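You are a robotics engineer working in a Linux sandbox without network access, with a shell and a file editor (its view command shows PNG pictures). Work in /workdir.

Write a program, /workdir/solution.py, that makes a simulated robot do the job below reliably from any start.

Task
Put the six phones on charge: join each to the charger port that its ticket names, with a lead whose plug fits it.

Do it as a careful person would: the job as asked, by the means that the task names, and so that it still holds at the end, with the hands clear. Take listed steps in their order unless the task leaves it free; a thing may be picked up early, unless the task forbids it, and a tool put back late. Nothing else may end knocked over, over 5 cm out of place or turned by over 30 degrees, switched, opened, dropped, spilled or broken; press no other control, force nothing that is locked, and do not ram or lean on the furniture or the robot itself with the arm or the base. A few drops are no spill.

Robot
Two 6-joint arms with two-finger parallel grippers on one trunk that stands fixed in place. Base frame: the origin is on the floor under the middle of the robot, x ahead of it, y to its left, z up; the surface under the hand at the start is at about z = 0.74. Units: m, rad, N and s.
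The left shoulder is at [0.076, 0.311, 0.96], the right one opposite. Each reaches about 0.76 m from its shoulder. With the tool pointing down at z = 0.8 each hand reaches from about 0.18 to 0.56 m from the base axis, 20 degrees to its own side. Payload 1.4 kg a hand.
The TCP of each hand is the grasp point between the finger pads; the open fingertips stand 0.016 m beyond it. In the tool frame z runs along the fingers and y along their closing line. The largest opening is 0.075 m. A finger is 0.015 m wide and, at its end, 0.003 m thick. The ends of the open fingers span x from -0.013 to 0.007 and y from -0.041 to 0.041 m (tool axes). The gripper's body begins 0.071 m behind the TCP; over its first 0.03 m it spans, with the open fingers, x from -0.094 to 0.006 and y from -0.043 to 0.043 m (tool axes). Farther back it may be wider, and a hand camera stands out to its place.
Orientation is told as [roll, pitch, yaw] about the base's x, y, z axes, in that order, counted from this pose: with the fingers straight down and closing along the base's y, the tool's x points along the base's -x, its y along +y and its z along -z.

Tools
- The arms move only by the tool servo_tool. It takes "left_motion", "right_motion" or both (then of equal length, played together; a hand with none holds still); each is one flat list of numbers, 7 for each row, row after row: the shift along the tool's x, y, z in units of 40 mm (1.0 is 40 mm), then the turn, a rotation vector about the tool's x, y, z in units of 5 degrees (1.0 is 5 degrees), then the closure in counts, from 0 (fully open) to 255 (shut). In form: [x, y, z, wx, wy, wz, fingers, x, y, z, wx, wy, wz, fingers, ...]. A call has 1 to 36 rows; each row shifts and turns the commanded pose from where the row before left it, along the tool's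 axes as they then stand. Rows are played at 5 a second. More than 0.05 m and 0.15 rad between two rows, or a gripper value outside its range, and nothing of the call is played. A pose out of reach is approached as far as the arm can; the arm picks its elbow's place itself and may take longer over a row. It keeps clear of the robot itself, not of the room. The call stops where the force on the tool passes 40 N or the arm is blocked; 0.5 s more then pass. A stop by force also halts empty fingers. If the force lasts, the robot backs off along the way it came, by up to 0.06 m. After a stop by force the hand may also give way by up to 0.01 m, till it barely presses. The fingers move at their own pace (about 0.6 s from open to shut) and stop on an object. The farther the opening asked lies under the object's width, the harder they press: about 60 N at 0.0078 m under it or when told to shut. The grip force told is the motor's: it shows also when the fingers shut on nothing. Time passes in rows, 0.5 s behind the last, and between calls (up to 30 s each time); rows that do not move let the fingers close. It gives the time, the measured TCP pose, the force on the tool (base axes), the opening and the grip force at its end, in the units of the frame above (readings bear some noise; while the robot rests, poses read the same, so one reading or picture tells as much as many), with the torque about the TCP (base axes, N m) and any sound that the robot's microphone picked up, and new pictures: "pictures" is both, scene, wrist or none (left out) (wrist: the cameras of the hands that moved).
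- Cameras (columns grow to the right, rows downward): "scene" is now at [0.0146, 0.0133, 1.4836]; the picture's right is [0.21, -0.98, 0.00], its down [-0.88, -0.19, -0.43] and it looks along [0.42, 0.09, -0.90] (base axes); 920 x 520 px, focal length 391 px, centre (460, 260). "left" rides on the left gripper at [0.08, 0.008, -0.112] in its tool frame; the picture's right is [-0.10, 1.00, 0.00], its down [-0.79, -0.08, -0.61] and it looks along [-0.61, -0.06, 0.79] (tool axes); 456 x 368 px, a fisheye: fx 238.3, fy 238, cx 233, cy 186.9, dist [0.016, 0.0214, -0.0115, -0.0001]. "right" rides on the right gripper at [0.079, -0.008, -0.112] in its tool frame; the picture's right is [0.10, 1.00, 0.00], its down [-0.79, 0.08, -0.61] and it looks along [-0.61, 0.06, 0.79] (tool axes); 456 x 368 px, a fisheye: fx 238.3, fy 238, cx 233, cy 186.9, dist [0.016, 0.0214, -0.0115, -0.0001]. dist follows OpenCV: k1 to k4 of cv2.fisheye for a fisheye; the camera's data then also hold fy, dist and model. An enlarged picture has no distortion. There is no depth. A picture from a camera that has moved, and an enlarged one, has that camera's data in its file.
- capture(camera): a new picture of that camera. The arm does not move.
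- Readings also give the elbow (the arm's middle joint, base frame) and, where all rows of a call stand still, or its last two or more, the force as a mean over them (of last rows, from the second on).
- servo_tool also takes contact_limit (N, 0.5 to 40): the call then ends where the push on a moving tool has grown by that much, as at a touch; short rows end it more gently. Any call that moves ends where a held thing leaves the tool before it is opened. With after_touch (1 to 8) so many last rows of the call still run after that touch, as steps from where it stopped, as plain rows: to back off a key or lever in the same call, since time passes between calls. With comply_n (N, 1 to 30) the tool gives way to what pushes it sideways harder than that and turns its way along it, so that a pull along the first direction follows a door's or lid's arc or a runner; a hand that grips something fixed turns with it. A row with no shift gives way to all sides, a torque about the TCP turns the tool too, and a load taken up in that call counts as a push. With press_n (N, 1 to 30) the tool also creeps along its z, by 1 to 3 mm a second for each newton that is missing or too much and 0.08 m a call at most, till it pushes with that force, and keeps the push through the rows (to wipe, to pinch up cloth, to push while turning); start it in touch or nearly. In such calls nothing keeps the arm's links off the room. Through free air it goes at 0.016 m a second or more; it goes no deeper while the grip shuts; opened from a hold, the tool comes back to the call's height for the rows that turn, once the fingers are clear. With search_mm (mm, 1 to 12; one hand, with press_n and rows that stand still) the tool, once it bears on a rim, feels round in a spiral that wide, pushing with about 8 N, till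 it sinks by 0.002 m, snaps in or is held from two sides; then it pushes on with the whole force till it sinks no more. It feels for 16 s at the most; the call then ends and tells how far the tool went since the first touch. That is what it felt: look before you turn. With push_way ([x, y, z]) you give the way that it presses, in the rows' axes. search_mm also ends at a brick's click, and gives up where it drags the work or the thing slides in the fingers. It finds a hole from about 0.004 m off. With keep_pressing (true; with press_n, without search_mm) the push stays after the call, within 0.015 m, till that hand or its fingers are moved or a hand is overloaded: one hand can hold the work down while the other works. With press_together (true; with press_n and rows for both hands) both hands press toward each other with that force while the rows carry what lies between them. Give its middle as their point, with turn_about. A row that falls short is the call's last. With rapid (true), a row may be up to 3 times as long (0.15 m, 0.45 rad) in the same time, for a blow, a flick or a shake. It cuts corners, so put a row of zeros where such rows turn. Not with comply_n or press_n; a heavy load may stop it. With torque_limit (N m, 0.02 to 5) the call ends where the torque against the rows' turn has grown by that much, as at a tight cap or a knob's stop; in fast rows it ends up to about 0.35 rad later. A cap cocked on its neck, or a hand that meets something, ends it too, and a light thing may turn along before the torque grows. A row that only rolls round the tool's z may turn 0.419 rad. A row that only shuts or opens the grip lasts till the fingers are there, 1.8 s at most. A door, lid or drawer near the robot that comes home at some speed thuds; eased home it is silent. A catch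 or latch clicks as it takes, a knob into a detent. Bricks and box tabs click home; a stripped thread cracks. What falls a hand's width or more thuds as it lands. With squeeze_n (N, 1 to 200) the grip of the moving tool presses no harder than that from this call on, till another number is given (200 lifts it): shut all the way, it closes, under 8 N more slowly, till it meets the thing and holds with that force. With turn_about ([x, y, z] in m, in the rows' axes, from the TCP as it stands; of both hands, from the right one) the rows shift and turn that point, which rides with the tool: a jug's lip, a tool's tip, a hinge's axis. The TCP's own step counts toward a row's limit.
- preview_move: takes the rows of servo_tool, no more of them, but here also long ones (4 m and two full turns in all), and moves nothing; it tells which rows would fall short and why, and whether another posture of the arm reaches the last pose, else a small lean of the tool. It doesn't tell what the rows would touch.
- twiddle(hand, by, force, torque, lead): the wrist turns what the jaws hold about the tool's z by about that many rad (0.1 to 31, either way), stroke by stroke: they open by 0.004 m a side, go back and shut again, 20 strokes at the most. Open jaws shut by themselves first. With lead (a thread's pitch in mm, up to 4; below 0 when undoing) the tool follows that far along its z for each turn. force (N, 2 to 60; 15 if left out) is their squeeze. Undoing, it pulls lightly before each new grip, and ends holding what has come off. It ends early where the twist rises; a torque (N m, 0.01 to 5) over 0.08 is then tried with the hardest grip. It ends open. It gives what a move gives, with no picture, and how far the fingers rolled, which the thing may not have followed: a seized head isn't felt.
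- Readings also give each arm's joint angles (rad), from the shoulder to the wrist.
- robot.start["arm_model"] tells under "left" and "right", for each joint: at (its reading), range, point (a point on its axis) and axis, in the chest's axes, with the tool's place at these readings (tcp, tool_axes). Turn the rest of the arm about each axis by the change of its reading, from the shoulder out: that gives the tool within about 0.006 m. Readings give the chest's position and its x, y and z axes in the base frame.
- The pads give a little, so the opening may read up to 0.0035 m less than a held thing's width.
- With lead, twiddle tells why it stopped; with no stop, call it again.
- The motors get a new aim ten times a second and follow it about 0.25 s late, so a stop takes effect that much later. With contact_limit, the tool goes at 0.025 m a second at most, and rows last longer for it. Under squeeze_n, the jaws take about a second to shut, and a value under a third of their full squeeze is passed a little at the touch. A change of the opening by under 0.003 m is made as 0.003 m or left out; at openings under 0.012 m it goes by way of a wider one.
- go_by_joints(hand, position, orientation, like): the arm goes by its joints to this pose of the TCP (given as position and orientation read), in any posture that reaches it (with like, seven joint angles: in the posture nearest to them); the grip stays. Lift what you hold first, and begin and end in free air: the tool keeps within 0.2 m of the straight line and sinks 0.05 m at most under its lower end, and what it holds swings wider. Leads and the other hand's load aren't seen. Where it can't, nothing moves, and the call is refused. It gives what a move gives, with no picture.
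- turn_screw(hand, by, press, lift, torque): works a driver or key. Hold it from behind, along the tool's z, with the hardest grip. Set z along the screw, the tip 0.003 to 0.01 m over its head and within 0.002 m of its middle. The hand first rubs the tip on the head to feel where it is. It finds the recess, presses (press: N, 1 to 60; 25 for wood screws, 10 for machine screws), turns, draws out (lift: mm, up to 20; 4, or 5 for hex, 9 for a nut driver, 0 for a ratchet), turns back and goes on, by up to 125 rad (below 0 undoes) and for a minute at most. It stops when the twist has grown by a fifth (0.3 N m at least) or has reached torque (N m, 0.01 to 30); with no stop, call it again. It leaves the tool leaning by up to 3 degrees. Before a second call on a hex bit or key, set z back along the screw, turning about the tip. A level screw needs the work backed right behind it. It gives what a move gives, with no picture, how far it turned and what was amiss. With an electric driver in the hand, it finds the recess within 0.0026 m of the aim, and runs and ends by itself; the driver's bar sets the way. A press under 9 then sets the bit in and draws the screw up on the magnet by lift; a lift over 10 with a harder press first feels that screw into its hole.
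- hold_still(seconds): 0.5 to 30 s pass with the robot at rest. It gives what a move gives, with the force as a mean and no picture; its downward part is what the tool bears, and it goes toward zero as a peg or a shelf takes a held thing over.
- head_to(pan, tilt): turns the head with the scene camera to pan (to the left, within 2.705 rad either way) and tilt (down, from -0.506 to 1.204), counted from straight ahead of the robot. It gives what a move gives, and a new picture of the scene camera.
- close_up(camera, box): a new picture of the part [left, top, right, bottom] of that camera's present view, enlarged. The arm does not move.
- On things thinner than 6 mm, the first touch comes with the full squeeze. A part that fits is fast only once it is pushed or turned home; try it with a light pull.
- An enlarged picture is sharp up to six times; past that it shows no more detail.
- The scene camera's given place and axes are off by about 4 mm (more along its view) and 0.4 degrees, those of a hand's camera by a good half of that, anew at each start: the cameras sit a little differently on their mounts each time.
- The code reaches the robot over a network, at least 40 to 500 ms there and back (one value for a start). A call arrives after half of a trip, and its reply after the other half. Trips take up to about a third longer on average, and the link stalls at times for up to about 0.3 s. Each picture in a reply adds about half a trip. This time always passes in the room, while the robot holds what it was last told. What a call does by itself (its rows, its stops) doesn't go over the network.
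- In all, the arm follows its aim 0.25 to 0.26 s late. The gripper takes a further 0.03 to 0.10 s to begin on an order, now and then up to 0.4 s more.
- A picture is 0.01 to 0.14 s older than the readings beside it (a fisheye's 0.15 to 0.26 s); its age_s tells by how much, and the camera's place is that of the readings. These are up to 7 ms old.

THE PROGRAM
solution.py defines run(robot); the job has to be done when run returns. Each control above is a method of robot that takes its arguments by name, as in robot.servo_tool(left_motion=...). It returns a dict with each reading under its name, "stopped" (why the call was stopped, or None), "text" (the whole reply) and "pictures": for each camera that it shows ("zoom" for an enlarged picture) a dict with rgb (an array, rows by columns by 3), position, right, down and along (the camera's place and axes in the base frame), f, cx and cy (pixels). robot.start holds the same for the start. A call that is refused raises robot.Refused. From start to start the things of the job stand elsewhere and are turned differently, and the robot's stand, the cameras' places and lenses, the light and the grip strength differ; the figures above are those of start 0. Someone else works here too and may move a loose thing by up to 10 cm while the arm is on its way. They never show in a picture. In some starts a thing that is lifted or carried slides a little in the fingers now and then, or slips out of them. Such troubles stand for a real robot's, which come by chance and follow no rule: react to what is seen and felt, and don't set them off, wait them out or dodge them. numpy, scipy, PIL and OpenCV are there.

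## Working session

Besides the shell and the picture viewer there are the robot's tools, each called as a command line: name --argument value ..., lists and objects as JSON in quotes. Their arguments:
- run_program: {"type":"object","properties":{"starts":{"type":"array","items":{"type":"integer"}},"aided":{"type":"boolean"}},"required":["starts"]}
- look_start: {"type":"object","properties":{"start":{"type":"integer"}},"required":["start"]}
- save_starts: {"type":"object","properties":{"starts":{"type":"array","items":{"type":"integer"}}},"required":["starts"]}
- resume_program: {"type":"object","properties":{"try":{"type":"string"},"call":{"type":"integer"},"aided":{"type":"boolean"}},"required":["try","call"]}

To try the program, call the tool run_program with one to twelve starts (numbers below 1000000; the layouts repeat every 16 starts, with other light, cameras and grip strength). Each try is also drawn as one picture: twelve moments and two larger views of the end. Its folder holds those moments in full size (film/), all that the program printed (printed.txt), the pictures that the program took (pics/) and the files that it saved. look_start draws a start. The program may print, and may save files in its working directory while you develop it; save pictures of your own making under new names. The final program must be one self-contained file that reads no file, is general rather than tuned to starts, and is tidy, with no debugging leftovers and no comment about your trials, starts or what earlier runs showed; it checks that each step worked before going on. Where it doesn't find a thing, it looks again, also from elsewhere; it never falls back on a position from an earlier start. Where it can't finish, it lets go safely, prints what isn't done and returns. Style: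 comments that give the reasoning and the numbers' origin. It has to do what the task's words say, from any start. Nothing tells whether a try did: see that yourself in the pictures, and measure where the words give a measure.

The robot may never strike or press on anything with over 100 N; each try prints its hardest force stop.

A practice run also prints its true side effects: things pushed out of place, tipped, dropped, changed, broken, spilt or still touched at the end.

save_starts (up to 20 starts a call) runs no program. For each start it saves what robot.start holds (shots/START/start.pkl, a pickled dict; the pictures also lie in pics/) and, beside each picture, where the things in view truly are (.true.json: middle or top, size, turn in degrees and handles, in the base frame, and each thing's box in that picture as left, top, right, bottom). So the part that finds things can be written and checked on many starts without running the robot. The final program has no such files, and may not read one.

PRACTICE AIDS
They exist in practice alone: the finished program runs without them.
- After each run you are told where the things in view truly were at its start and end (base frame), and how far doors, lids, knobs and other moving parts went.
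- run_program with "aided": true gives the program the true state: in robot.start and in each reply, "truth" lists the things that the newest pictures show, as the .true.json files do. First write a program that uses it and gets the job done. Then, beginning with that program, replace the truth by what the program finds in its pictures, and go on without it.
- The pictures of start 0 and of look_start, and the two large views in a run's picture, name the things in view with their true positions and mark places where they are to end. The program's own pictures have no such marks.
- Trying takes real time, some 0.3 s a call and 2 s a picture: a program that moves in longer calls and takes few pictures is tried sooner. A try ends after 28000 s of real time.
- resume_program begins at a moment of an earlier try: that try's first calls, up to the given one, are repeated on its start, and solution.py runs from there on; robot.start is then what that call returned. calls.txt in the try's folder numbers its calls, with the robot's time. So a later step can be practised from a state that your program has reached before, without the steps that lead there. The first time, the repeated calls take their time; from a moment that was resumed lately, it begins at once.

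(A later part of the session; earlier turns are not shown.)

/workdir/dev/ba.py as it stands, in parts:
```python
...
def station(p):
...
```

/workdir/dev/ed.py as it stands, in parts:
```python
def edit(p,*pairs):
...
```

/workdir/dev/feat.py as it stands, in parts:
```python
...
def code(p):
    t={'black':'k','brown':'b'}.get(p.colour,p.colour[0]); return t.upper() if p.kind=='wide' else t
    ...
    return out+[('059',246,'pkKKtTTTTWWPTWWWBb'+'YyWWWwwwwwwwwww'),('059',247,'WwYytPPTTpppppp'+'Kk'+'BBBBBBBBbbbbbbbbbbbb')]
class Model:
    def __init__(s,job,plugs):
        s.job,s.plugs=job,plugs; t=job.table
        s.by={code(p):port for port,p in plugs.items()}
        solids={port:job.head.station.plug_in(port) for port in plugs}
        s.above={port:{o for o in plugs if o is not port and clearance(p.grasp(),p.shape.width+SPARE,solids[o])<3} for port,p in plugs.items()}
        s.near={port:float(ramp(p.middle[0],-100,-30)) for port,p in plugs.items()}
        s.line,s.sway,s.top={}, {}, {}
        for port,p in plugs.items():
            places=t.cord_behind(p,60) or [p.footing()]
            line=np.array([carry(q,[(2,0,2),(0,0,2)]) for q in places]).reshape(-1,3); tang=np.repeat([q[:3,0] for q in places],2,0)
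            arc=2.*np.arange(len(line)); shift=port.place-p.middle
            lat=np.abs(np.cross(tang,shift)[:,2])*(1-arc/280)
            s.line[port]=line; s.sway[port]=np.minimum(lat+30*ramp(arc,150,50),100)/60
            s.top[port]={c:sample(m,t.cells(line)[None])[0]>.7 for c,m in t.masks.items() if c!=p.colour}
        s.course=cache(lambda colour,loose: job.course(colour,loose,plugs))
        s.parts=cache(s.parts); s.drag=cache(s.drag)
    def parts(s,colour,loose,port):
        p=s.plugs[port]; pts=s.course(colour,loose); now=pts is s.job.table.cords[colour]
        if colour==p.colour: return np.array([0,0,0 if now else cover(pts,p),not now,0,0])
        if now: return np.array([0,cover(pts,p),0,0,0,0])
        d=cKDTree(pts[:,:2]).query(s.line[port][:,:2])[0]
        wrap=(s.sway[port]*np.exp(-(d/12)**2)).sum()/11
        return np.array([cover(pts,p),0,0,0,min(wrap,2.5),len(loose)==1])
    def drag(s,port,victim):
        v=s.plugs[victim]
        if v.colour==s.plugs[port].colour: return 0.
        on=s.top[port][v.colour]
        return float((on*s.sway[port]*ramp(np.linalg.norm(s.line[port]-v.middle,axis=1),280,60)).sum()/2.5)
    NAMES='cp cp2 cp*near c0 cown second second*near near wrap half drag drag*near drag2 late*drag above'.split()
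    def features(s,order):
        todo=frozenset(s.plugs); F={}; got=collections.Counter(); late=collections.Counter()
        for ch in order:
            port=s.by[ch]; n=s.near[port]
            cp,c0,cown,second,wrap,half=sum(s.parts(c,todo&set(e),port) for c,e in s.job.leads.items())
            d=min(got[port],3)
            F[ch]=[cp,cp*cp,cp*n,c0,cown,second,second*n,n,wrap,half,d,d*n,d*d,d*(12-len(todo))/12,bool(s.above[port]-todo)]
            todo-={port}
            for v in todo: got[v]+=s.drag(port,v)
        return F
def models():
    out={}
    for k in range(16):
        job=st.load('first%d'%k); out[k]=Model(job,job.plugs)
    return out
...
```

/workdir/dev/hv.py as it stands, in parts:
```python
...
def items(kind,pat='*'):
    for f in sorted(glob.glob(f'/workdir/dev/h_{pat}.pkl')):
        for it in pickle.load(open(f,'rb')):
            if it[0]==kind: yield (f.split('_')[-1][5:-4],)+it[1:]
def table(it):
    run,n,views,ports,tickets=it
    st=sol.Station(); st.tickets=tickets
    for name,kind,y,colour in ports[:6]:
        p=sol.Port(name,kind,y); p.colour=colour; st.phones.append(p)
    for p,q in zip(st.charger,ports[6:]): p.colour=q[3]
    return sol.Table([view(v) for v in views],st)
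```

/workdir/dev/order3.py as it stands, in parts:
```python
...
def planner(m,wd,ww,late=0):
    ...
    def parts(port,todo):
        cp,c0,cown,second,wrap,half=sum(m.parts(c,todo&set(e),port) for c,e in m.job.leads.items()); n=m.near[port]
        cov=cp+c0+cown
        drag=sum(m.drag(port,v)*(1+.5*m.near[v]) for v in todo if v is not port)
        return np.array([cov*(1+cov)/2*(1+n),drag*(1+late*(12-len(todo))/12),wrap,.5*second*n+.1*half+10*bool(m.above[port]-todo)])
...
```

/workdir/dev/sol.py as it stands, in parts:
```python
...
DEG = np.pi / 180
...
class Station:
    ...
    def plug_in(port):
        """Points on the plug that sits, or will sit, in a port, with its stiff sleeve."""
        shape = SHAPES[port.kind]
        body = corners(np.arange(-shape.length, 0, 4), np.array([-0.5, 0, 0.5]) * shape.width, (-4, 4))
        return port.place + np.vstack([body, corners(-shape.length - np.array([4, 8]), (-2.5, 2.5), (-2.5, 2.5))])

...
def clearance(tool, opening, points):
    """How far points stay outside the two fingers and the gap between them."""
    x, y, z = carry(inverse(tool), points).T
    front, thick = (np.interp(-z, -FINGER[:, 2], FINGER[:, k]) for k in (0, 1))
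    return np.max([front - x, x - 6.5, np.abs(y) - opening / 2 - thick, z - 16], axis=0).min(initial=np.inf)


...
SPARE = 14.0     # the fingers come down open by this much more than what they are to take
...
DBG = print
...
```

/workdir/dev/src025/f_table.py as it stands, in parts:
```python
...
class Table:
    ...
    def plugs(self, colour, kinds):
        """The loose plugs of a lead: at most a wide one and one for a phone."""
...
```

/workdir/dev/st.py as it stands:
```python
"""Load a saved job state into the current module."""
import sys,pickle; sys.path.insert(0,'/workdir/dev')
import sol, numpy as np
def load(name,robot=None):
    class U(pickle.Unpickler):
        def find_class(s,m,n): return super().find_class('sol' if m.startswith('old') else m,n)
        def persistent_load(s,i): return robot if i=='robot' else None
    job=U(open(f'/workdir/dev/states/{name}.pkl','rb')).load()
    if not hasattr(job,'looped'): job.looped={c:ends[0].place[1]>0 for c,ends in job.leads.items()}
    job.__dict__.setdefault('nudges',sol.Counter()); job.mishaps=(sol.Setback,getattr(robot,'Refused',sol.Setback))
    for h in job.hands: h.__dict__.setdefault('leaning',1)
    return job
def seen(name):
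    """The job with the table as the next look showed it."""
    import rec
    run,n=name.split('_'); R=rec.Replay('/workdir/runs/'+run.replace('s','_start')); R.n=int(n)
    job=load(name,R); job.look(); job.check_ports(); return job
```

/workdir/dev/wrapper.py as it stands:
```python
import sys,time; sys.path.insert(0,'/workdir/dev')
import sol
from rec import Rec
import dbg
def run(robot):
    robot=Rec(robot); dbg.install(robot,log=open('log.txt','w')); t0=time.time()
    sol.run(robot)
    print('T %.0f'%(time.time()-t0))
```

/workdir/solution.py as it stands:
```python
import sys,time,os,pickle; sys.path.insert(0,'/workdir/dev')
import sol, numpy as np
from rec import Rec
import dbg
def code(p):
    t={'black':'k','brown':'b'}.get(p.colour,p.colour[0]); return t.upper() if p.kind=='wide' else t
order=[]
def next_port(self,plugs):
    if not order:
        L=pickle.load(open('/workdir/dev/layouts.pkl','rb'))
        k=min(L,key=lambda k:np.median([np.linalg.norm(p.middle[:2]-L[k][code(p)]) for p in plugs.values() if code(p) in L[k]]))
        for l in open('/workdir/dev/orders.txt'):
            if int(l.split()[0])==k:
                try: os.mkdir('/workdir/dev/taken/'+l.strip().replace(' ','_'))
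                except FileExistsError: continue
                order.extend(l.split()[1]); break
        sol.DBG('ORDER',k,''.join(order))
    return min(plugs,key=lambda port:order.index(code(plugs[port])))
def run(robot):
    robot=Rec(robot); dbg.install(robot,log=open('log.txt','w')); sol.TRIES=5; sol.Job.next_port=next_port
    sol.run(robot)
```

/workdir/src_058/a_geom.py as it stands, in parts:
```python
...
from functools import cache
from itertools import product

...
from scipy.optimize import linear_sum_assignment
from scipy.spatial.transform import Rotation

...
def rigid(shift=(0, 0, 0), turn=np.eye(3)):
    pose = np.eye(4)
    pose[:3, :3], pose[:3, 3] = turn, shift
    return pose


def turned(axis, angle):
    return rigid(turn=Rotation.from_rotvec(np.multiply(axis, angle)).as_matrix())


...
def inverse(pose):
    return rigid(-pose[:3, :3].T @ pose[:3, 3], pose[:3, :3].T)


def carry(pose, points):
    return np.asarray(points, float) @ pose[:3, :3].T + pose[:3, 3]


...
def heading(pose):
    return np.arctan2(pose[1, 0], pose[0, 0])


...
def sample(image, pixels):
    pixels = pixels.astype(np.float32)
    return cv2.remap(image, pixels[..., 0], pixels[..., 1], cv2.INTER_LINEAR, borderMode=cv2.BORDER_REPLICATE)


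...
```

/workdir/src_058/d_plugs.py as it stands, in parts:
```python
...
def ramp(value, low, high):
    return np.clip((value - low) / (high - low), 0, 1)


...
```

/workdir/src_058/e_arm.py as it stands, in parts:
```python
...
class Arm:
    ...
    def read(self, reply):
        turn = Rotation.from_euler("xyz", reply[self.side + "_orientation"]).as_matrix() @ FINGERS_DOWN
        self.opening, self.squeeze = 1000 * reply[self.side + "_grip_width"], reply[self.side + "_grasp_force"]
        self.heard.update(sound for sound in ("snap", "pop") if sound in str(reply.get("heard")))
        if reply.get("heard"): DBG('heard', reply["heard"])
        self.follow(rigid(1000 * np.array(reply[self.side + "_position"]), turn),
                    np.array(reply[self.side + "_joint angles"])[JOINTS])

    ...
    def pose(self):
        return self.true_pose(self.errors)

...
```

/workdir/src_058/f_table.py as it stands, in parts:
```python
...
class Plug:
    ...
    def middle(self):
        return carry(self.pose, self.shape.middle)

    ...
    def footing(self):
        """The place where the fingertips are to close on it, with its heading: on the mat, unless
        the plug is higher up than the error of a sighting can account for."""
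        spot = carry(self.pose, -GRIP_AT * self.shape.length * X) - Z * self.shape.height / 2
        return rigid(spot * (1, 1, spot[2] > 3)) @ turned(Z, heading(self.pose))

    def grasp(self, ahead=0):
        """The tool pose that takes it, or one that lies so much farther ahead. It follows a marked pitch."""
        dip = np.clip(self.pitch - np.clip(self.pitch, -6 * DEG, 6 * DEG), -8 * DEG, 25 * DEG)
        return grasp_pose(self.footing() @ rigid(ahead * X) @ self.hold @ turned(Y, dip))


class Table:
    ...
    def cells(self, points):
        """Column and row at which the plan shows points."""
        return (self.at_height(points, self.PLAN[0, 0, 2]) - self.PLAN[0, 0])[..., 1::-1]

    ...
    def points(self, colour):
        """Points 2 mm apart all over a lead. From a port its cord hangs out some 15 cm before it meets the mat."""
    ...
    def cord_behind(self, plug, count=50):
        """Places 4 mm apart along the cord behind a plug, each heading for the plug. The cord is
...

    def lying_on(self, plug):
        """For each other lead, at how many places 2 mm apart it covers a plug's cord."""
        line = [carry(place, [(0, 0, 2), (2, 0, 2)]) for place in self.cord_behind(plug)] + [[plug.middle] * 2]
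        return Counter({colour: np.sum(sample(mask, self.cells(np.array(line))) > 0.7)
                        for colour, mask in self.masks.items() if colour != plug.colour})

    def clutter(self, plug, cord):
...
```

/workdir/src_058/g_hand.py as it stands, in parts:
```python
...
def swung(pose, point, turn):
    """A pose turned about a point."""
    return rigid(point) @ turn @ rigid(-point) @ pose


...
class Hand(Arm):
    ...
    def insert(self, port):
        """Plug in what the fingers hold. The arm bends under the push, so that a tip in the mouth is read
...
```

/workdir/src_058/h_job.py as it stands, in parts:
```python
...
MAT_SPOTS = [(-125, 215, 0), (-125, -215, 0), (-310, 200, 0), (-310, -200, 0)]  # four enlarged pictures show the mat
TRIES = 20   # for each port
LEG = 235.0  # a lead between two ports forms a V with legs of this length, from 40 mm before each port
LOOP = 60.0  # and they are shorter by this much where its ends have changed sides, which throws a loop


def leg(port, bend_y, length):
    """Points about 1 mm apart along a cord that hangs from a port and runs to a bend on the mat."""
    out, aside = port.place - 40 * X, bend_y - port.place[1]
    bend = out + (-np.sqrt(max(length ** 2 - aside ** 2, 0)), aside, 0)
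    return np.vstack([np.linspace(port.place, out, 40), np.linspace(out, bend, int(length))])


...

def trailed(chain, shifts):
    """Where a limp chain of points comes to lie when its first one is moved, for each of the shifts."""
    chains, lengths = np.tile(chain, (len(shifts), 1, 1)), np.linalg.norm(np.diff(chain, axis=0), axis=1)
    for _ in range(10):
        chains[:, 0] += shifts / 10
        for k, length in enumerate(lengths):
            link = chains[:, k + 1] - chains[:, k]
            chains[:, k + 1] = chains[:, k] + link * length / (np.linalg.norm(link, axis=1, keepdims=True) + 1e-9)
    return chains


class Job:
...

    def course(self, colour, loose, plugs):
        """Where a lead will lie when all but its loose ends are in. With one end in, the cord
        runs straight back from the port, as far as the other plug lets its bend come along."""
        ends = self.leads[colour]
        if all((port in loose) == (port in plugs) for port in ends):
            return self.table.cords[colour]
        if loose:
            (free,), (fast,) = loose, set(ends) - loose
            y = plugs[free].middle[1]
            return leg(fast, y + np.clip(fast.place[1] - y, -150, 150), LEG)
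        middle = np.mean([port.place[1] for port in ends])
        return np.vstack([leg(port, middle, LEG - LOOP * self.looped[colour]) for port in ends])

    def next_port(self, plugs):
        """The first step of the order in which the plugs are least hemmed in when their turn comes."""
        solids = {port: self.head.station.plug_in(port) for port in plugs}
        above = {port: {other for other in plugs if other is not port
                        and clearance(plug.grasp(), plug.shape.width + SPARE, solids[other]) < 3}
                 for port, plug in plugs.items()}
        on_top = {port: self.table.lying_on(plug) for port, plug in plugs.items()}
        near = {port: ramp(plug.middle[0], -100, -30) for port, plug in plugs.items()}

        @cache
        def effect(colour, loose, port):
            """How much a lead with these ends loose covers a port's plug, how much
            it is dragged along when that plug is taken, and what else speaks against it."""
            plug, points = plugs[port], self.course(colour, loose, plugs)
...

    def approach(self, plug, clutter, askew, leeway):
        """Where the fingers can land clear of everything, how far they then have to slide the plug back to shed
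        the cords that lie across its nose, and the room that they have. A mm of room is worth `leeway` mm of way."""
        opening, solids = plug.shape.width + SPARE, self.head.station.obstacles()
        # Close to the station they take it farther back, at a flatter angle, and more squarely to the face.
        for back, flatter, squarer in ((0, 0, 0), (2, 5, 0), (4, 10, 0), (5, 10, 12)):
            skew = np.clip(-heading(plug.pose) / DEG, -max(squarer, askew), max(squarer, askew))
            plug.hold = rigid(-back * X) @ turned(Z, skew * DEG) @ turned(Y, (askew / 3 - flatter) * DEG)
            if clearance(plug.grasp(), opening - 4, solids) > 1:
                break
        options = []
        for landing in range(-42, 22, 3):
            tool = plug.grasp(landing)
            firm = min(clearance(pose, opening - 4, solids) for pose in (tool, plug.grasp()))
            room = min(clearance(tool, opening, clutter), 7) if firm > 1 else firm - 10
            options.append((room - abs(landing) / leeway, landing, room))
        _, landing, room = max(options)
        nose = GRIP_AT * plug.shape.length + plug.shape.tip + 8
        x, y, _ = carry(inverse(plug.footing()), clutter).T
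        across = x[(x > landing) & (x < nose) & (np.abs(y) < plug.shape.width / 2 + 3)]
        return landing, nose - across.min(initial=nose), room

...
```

```bash
cd /workdir && python3 - <<'E'
import re
s=open('dev/feat.py').read()
s=s.replace("""        s.course=cache(""","""        s.crept={}; s.mate={}
        for ends in job.leads.values():
            for a,b in (ends,ends[::-1]):
                p=plugs[a]; s.mate[a]=b
                (_,side,_),(ahead,across,_)=carry(inverse(p.footing()),np.array([plugs[b].middle,b.place]))
                sh=ramp(ahead,20,125)*(side*across<0)*CREEP
                s.crept[a]=Plug(p.colour,p.kind,rigid(30*sh*p.pose[:3,0])@swung(p.pose,p.middle,turned(Z,np.sign(side)*65*DEG*sh)))
        s.course=cache(""")
s=s.replace("""    def parts(s,colour,loose,port):
        p=s.plugs[port];""","""    def plug(s,port,todo): return s.plugs[port] if s.mate[port] in todo else s.crept[port]
    def nearness(s,port,todo): return float(ramp(s.plug(port,todo).middle[0],-100,-30))
    def parts(s,colour,loose,port,p):
       """)
s=s.replace("n=s.near[port]\n","n=s.nearness(port,todo)\n").replace("s.parts(c,todo&set(e),port)","s.parts(c,todo&set(e),port,s.plug(port,todo))")
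s=s.replace("class Model:","import os\nCREEP=float(os.environ.get('CREEP',1))\nclass Model:")
s=s.replace("return float((on*s.sway[port]*ramp(np.linalg.norm(s.line[port]-v.middle,axis=1),280,60)).sum()/2.5)","return min(float((on*s.sway[port]*ramp(np.linalg.norm(s.line[port]-v.middle,axis=1),280,60)).sum()/2.5),2.5)")
s=s.replace("late*drag above'","late*drag above near2*second turned'").replace("bool(s.above[port]-todo)]","bool(s.above[port]-todo),second*n*n*n,ramp(abs(heading(s.plug(port,todo).pose))/DEG,40,90)]")
open('dev/feat.py','w').write(s)
s=open('dev/order3.py').read()
s=s.replace("m.parts(c,todo&set(e),port)","m.parts(c,todo&set(e),port,m.plug(port,todo))").replace("n=m.near[port]","n=m.nearness(port,todo)")
open('dev/order3.py','w').write(s)
E
for c in 0 1; do CREEP=$c python3 dev/feat.py | head -3 | cut -c1-400; done
```

```text
1296 68
{'cp': 0.09, 'cp2': 0.0, 'cp*near': 0.14, 'c0': 0.04, 'cown': 0.0, 'second': 0.06, 'second*near': 0.0, 'near': 0.02, 'wrap': 0.08, 'half': 0.02, 'drag': 0.0, 'drag*near': 0.0, 'drag2': 0.0, 'late*drag': 0.44, 'above': 0.0, 'near2*second': 0.0, 'turned': 0.0}
R2 0.18255856875573162
1296 68
{'cp': 0.08, 'cp2': 0.0, 'cp*near': 0.0, 'c0': 0.02, 'cown': 0.0, 'second': 0.06, 'second*near': 0.0, 'near': 0.0, 'wrap': 0.1, 'half': 0.02, 'drag': 0.0, 'drag*near': 0.0, 'drag2': 0.0, 'late*drag': 0.44, 'above': 0.0, 'near2*second': 0.08, 'turned': 0.0}
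R2 0.18006924076144393
```

```bash
cd /workdir && cat > /tmp/o.py <<'E'
import sys; sys.path.insert(0,'/workdir/dev')
from order3 import *
M=models()
for k in range(16): print('%2d'%k,' | '.join(planner(M[k],*w)() for w in ((.7,.3,1),(1,.5,1),(1,.8,2))),flush=True)
E
(CREEP=0 python3 /tmp/o.py > /tmp/o0.txt &  CREEP=1 python3 /tmp/o.py > /tmp/o1.txt; wait); cat /tmp/o0.txt; echo; cat /tmp/o1.txt
```

```text
 0 pWBYw@byPKTtk       2.2 0.0  4.2 | pWBYw@bPyKTtk       2.2 0.0  4.2 | pWBYw@bPyKTtk       2.2 0.0  4.2
 1 W!wPpT!tBYyb@Kk#    3.4 1.9  3.1 | wPWpT!tBYyb@Kk#     3.4 1.7  3.1 | W!wPpT!tBYyb@Kk#    3.4 2.2  3.1
 2 wpWPktTK#BYby       1.4 0.3  0.0 | wpWPktTK#BYby       1.4 0.3  0.0 | wpWPktTK#BYby       1.4 0.3  0.0
 3 TktwP!pBW@KYyb@     1.5 2.2  6.9 | p!W!BwYyb@PTkt#K    2.8 3.0  2.3 | p!W!BwbPTkt#KY#y#   4.1 3.2  0.5
 4 tPpKTkWBwYby        1.4 0.0  1.4 | tPpKTkWBwYby        1.4 0.0  1.4 | tPpKTkWBwYby        1.4 0.0  1.4
 5 tpWBwPTYyb@Kk       0.9 0.5  2.6 | tpWBwPTYyb@Kk       0.9 0.5  2.6 | tpWBwPTYb!yKk       1.4 1.6  0.1
 6 ktTp#WBwP#K#Yby     4.4 1.0  0.5 | ktTp#WBwP#K#Yby     4.4 1.0  0.5 | ktTp#WBwP#K#Yby     4.4 1.2  0.5
 7 Wwyb!@BY@TP!p#@kt#@K 3.9 4.8  9.9 | Wwyb!@BY@TP!p#@kt#@K 3.9 4.8  9.9 | b!W!wyBY@TP!p#@kt#@K 4.1 6.6  7.4
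 8 pWBwPYyb@TktK       1.5 0.0  2.5 | pWBwPYyb@TktK       1.5 0.0  2.5 | pWBwPYyb@TktK       1.5 0.0  2.5
 9 ybw!pW!B@PY#KTtk    2.2 2.9  3.9 | ybw!pW!B@PY#KTtk    2.2 2.9  3.9 | ybw!pW!B@PY#KTtk    2.2 3.4  3.9
10 wP!pW@KtkTYB#yb#@   3.4 1.0  5.3 | wP!pW@KtkTYB#yb#@   3.4 1.0  5.3 | wP!pW@KTkt#YB#yb#@  3.9 1.1  4.3
11 WBwYbyPpTktK        1.6 0.8  1.6 | WBwYbyPpTktK        1.6 0.8  1.6 | WBwYbyPpTktK        1.6 0.9  1.6
12 PtpkTK#WwbB#Y@y     2.8 0.6  4.0 | PtpkTK#WwB#Yyb@     3.0 0.6  3.0 | PtpkTK#WwB#Yyb@     3.0 0.7  3.0
13 tPTWpByb@w#@Y#@Kk   3.8 0.0  5.4 | tPTWpByb@w#@Y#@Kk   3.8 0.0  5.4 | tPTWpByb@w#@Y#@Kk   3.8 0.0  5.4
14 t!PTWpwKkBYby       1.5 1.5  0.0 | t!PTWpwKkBYby       1.5 1.5  0.0 | t!PTWpwKkBYby       1.5 1.5  0.0
15 wp!WPBYbyKTtk#      1.7 1.6  0.9 | wp!WPBYbyKtkT#      2.0 1.6  0.0 | wp!WPBYbyKtkT#      2.0 1.8  0.0

 0 WBYw@byPpKtTk       2.1 0.0  4.4 | WBYw@byPpKtTk       2.1 0.0  4.4 | WBYw@byPpKtTk       2.1 0.0  4.4
 1 W!wPptT!BYyb@Kk#    3.6 2.0  3.1 | wPWptT!BYyb@Kk#     3.6 1.7  3.1 | W!wPptT!BYyb@Kk#    3.6 2.4  3.1
 2 wpWPTktK#BYby       2.1 0.3  0.0 | wpWPTktK#BYby       2.1 0.3  0.0 | wpWPTktK#BYby       2.1 0.3  0.0
 3 TktwP!pBW@KYyb@     1.6 2.2  6.9 | wP!TktpBW@KYyb@     1.5 1.9  6.9 | p!W!BwbP#kt#T@KY#y# 4.7 3.2  1.7
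 4 tpPKTkWBwYby        1.2 0.0  1.4 | tpPKTkWBwYby        1.2 0.0  1.4 | tpPKTkWBwYby        1.2 0.0  1.4
 5 tpWBwPTYyb@Kk       1.2 0.5  2.6 | tpWBwPTYyb@Kk       1.2 0.5  2.6 | tpWBwPTYb!yKk       1.8 1.6  0.1
 6 pWBwYbyktPT#K#      4.5 0.8  1.5 | pWBwYbyktPT#K#      4.5 0.8  1.5 | pWBwYbyktPT#K#      4.5 0.8  1.5
 7 WwB!Y!yb@TP!p#@kt#@K 3.9 6.9  7.0 | WwB!Y!yb@TP!p#@kt#@K 3.9 6.9  7.0 | WwB!Y!yb@TP!p#@kt#@K 3.9 8.4  7.0
 8 pWBwPYyb@TktK       2.1 0.0  2.5 | pWBwPYyb@TktK       2.1 0.0  2.5 | pWBwPYyb@TktK       2.1 0.0  2.5
 9 ybw!pW!B@PY#KtTk    2.1 2.9  3.9 | ybw!pW!B@PY#KtTk    2.1 2.9  3.9 | ybw!pW!B@PY#KtTk    2.1 3.4  3.9
10 wP!pW@KTtkYB#yb#@   2.9 1.0  4.5 | wP!pW@KTtkYB#yb#@   2.9 1.0  4.5 | wP!pW@KTtkYB#yb#@   2.9 1.1  4.5
11 WBwYbyPp#ktTK       2.6 0.8  1.6 | WBwYbyPp#ktTK       2.6 0.8  1.6 | WBwYbyPp#ktTK       2.6 0.9  1.6
12 PtpkTK#WwbB#Y@y     3.0 0.6  4.0 | PtpkTK#WwB#Yyb@     3.1 0.6  3.0 | PtpkTK#WwB#Yyb@     3.1 0.7  3.0
13 PTtWpByb@w#@Y#@Kk#  4.6 0.0  5.4 | PTtWpByb@w#@Y#@Kk#  4.6 0.0  5.4 | PTtWpByb@w#@Y#@Kk#  4.6 0.0  5.4
14 t!PTWpwkKBYby       1.5 1.5  0.0 | t!PTWpwkKBYby       1.5 1.5  0.0 | t!PTWpwkKBYby       1.5 1.5  0.0
15 PWp!wBYbyKtTk       1.6 1.7  0.9 | PWp!wBYbyKtTk       1.6 1.7  0.9 | PWp!wBYbyKtTk       1.6 1.9  0.9
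```

```bash
cd /workdir && python3 - <<'E'
import sys; sys.path.insert(0,'dev')
from ed import edit
s=open('src/h_job.py').read()
a=s.index("def leg(port"); b=s.index("def trailed")
c=s.index("    def course(self"); d=s.index("    def approach(self")
s=s[:a]+s[b:c]+'''    def next_port(self, plugs):
        turn = min(self.tries[port] // 6 for port in plugs)  # after six tries the others go first
        order = Order(self.table, self.leads, self.looped, plugs)
        return order.first(port for port in plugs if self.tries[port] // 6 == turn)

'''+s[d:]
s=s.replace('''TRIES = 20   # for each port
LEG = 235.0  # a lead between two ports forms a V with legs of this length, from 40 mm before each port
LOOP = 60.0  # and they are shorter by this much where its ends have changed sides, which throws a loop
''','''TRIES = 30  # for each port
''')
open('src/h_job.py','w').write(s)
open('src/h_order.py','w').write('''

# ---------------------------------------------------------------- the order of the steps

LEG = 235.0  # a lead between two ports forms a V with legs of this length, from 40 mm before each port
LOOP = 60.0  # and they are shorter by this much where its ends have changed sides, which throws a loop


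def leg(port, bend_y, length):
    """Points about 1 mm apart along a cord that hangs from a port and runs to a bend on the mat."""
    out, aside = port.place - 40 * X, bend_y - port.place[1]
    bend = out + (-np.sqrt(max(length ** 2 - aside ** 2, 0)), aside, 0)
    return np.vstack([np.linspace(port.place, out, 40), np.linspace(out, bend, int(length))])


def cover(points, plug):
    """How much cords, given by a point for each mm, are in the way at a plug: 1 for one that
    lies across it, and more for one that lies along it, as the fingers cannot get past that."""
    x, y, _ = (carry(inverse(plug.footing()), points)).T
    return np.exp(-((x - 4) / 40) ** 2 - (y / 25) ** 2).sum() / 44


def crept(plug, mate, port):
    """A plug as it will lie once its lead's other plug is in a port. Carried across their cord, that one
    throws a loop, which pushes the plug forward by up to 30 mm and turns it by up to 65 degrees."""
    (_, side, _), (ahead, across, _) = carry(inverse(plug.footing()), [mate.middle, port.place])
    share = ramp(ahead, 20, 125) * (side * across < 0)
    pose = swung(plug.pose, plug.middle, turned(Z, np.sign(side) * share * 65 * DEG))
    return Plug(plug.colour, plug.kind, rigid(30 * share * plug.pose[:3, 0]) @ pose)


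def nearness(plug):
    """From 0 to 1, how little room the station leaves at a plug."""
    return ramp(plug.middle[0], -100, -30)


class Order:
    """Weighs all orders of the steps that are left. The ports make the leads cross, so that each
    is laid over others; what counts is that no plug gets buried and the cords don't get plaited."""

    def __init__(self, table, leads, looped, plugs):
        self.table, self.leads, self.looped, self.plugs = table, leads, looped, plugs
        solids = {port: table.station.plug_in(port) for port in plugs}
        self.above = {port: {other for other in plugs if other is not port
                             and clearance(plug.grasp(), plug.shape.width + SPARE, solids[other]) < 3}
                      for port, plug in plugs.items()}
        self.mates = {port: mate for port, mate in permutations(plugs, 2) if plugs[port].colour == plugs[mate].colour}
        self.crept = {port: crept(plugs[port], plugs[mate], mate) for port, mate in self.mates.items()}
        self.sweeps = {port: table.sweep(plug, port.place) for port, plug in plugs.items()}
        self.effect, self.least = cache(self.effect), cache(self.least)

    def course(self, colour, loose):
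        """Where a lead will lie when all but its loose ends are in. With one end in, the cord
        runs straight back from the port, as far as the other plug lets its bend come along."""
        ends = self.leads[colour]
        if all((port in loose) == (port in self.plugs) for port in ends):
            return self.table.cords[colour]
        if loose:
            (free,), (fast,) = loose, set(ends) - loose
            y = self.plugs[free].middle[1]
            return leg(fast, y + np.clip(fast.place[1] - y, -150, 150), LEG)
        middle = np.mean([port.place[1] for port in ends])
        return np.vstack([leg(port, middle, LEG - LOOP * self.looped[colour]) for port in ends])

    def effect(self, colour, loose, port, plug):
        """How much a lead with these ends loose covers a port's plug, how much its own plugs are dragged when
        that is taken, and how much it gets plaited in. A cord that is swept by 60 mm at a crossing counts 1."""
        points, (line, swept) = self.course(colour, loose), self.sweeps[port]
        if colour == plug.colour:
            return (0, 0, 0) if points is self.table.cords[colour] else (cover(points, plug), 0, nearness(plug))
        carried, dragged = swept / 60 * self.table.shows(colour, line) / 2.5, 0  # a cord is 2.5 points wide
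        for other in (self.plugs[end] for end in loose):
            reach = ramp(np.linalg.norm(line - other.middle, axis=1), 280, 60)
            dragged += min(carried @ reach, 2.5) * (1 + nearness(other) / 2)
        apart = cdist(line[:, :2], points[:, :2]).min(1, initial=np.inf)
        wound = min(swept / 60 @ np.exp(-(apart / 12) ** 2) / 11, 2.5) * (len(loose) < 2)
        return cover(points, plug), dragged, wound + 0.2 * (len(loose) == 1)

    def trouble(self, port, todo):
        """Plugs near the station count most, as there is least room, and none at all under another plug.
        The later a lead is dragged, the more cords there are for its plugs to end up under."""
        plug = self.crept[port] if port in self.mates and self.mates[port] not in todo else self.plugs[port]
        effects = [self.effect(colour, todo & set(ends), port, plug) for colour, ends in self.leads.items()]
        covered, dragged, plaited = np.sum(effects, 0)
        return (covered * (1 + covered) / 2 * (1 + nearness(plug)) + dragged * (2 - len(todo) / 12)
                + plaited / 2 + 10 * bool(self.above[port] - todo))

    def least(self, todo):
        return min((self.trouble(port, todo) + self.least(todo - {port}) for port in todo), default=0)

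    def first(self, ports):
        """With which of these ports the best order begins. Of equal ones, that which puts its trouble off."""
        todo = frozenset(self.plugs)
        DBG('plan %.1f' % self.least(todo))
        return min(ports, key=lambda port: 1.01 * self.trouble(port, todo) + self.least(todo - {port}))
''')
import os; os.rename('src/h_job.py','src/i_job.py')
edit('f_table.py',('''    def lying_on(self, plug):
        """For each other lead, at how many places 2 mm apart it covers a plug's cord."""
        line = [carry(place, [(0, 0, 2), (2, 0, 2)]) for place in self.cord_behind(plug)] + [[plug.middle] * 2]
        return Counter({colour: np.sum(sample(mask, self.cells(np.array(line))) > 0.7)
                        for colour, mask in self.masks.items() if colour != plug.colour})
''','''    def sweep(self, plug, goal):
        """Points 2 mm apart along a plug's cord, and how far each is swept aside or lifted when the plug is taken
        to a goal. The lead's bend, some 280 mm behind it, stays put, and its first 150 mm come off the mat."""
        places = self.cord_behind(plug, 60) or [plug.footing()]
        line = np.vstack([carry(place, [(2, 0, 2), (0, 0, 2)]) for place in places])
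        aside = np.repeat([abs(place[:3, 1] @ (goal - plug.middle)) for place in places], 2)
        behind = 2 * np.arange(len(line))
        return line, np.minimum(aside * (1 - behind / 280) + 30 * ramp(behind, 150, 50), 100)

    def shows(self, colour, points):
        """At which of some points a lead lies on top."""
        return sample(self.masks[colour], self.cells(points)[None])[0] > 0.7
'''))
edit('a_geom.py',("from itertools import product","from itertools import permutations, product"),("from scipy.spatial.transform","from scipy.spatial.distance import cdist\nfrom scipy.spatial.transform"))
E
cat dev/build.py; python3 dev/build.py; cat > dev/order4.py <<'E'
import sys,time; sys.path.insert(0,'/workdir/dev')
from sol import *
import st
from feat import code
def planned(job,plugs):
    o=Order(job.table,job.leads,job.looped,plugs); todo=frozenset(plugs); s=''
    while todo:
        port=min(todo,key=lambda p:1.01*o.trouble(p,todo)+o.least(todo-{p})); s+=code(plugs[port])+'!'*int(o.trouble(port,todo)>1.3); todo-={port}
    return '%s %.1f'%(s,o.least(frozenset(plugs)))
if __name__=='__main__':
  for k in range(16):
    job=st.load('first%d'%k); t=time.time(); print(k,planned(job,job.plugs),'%.1fs'%(time.time()-t))
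E
python3 dev/order4.py
```

```text
import glob,sys
src=''.join(open(f).read() for f in sorted(glob.glob('/workdir/src/?_*.py')))
open('/workdir/dev/sol.py','w').write(src+'\n\nDBG = print\nSHOW = lambda *a, **k: None\n')
0 WBYw!byPpKtTk 6.5 0.6s
1 wPWptTBYyb!Kk! 7.8 0.6s
2 wpWPTktKBYby 3.9 0.6s
3 wP!TktpBW!KYyb! 9.8 0.6s
4 tpPKTkWBwYby 4.3 0.6s
5 tpWBwPTYyb!Kk 5.2 0.6s
6 pWBwYbyktPT!K! 9.1 0.6s
7 WwB!Y!yb!TP!p!kt!K 15.5 0.6s
8 pWBwPYyb!TktK 5.8 0.6s
9 ybw!pWB!PY!KtTk 9.8 0.6s
10 wPpW!KTtkYByb! 8.6 0.6s
11 WBwYbyPp!ktTK 6.4 0.6s
12 PtpkT!KWwBYyb 7.4 0.6s
13 PTtWpByb!w!Y!Kk! 10.1 0.6s
14 t!PTWpwkKBYby 4.1 0.6s
15 PWp!wBYbyKtTk 5.1 0.6s
```

```bash
cd /workdir && cp dev/wrapper.py solution.py
```

```text
(no output)
```

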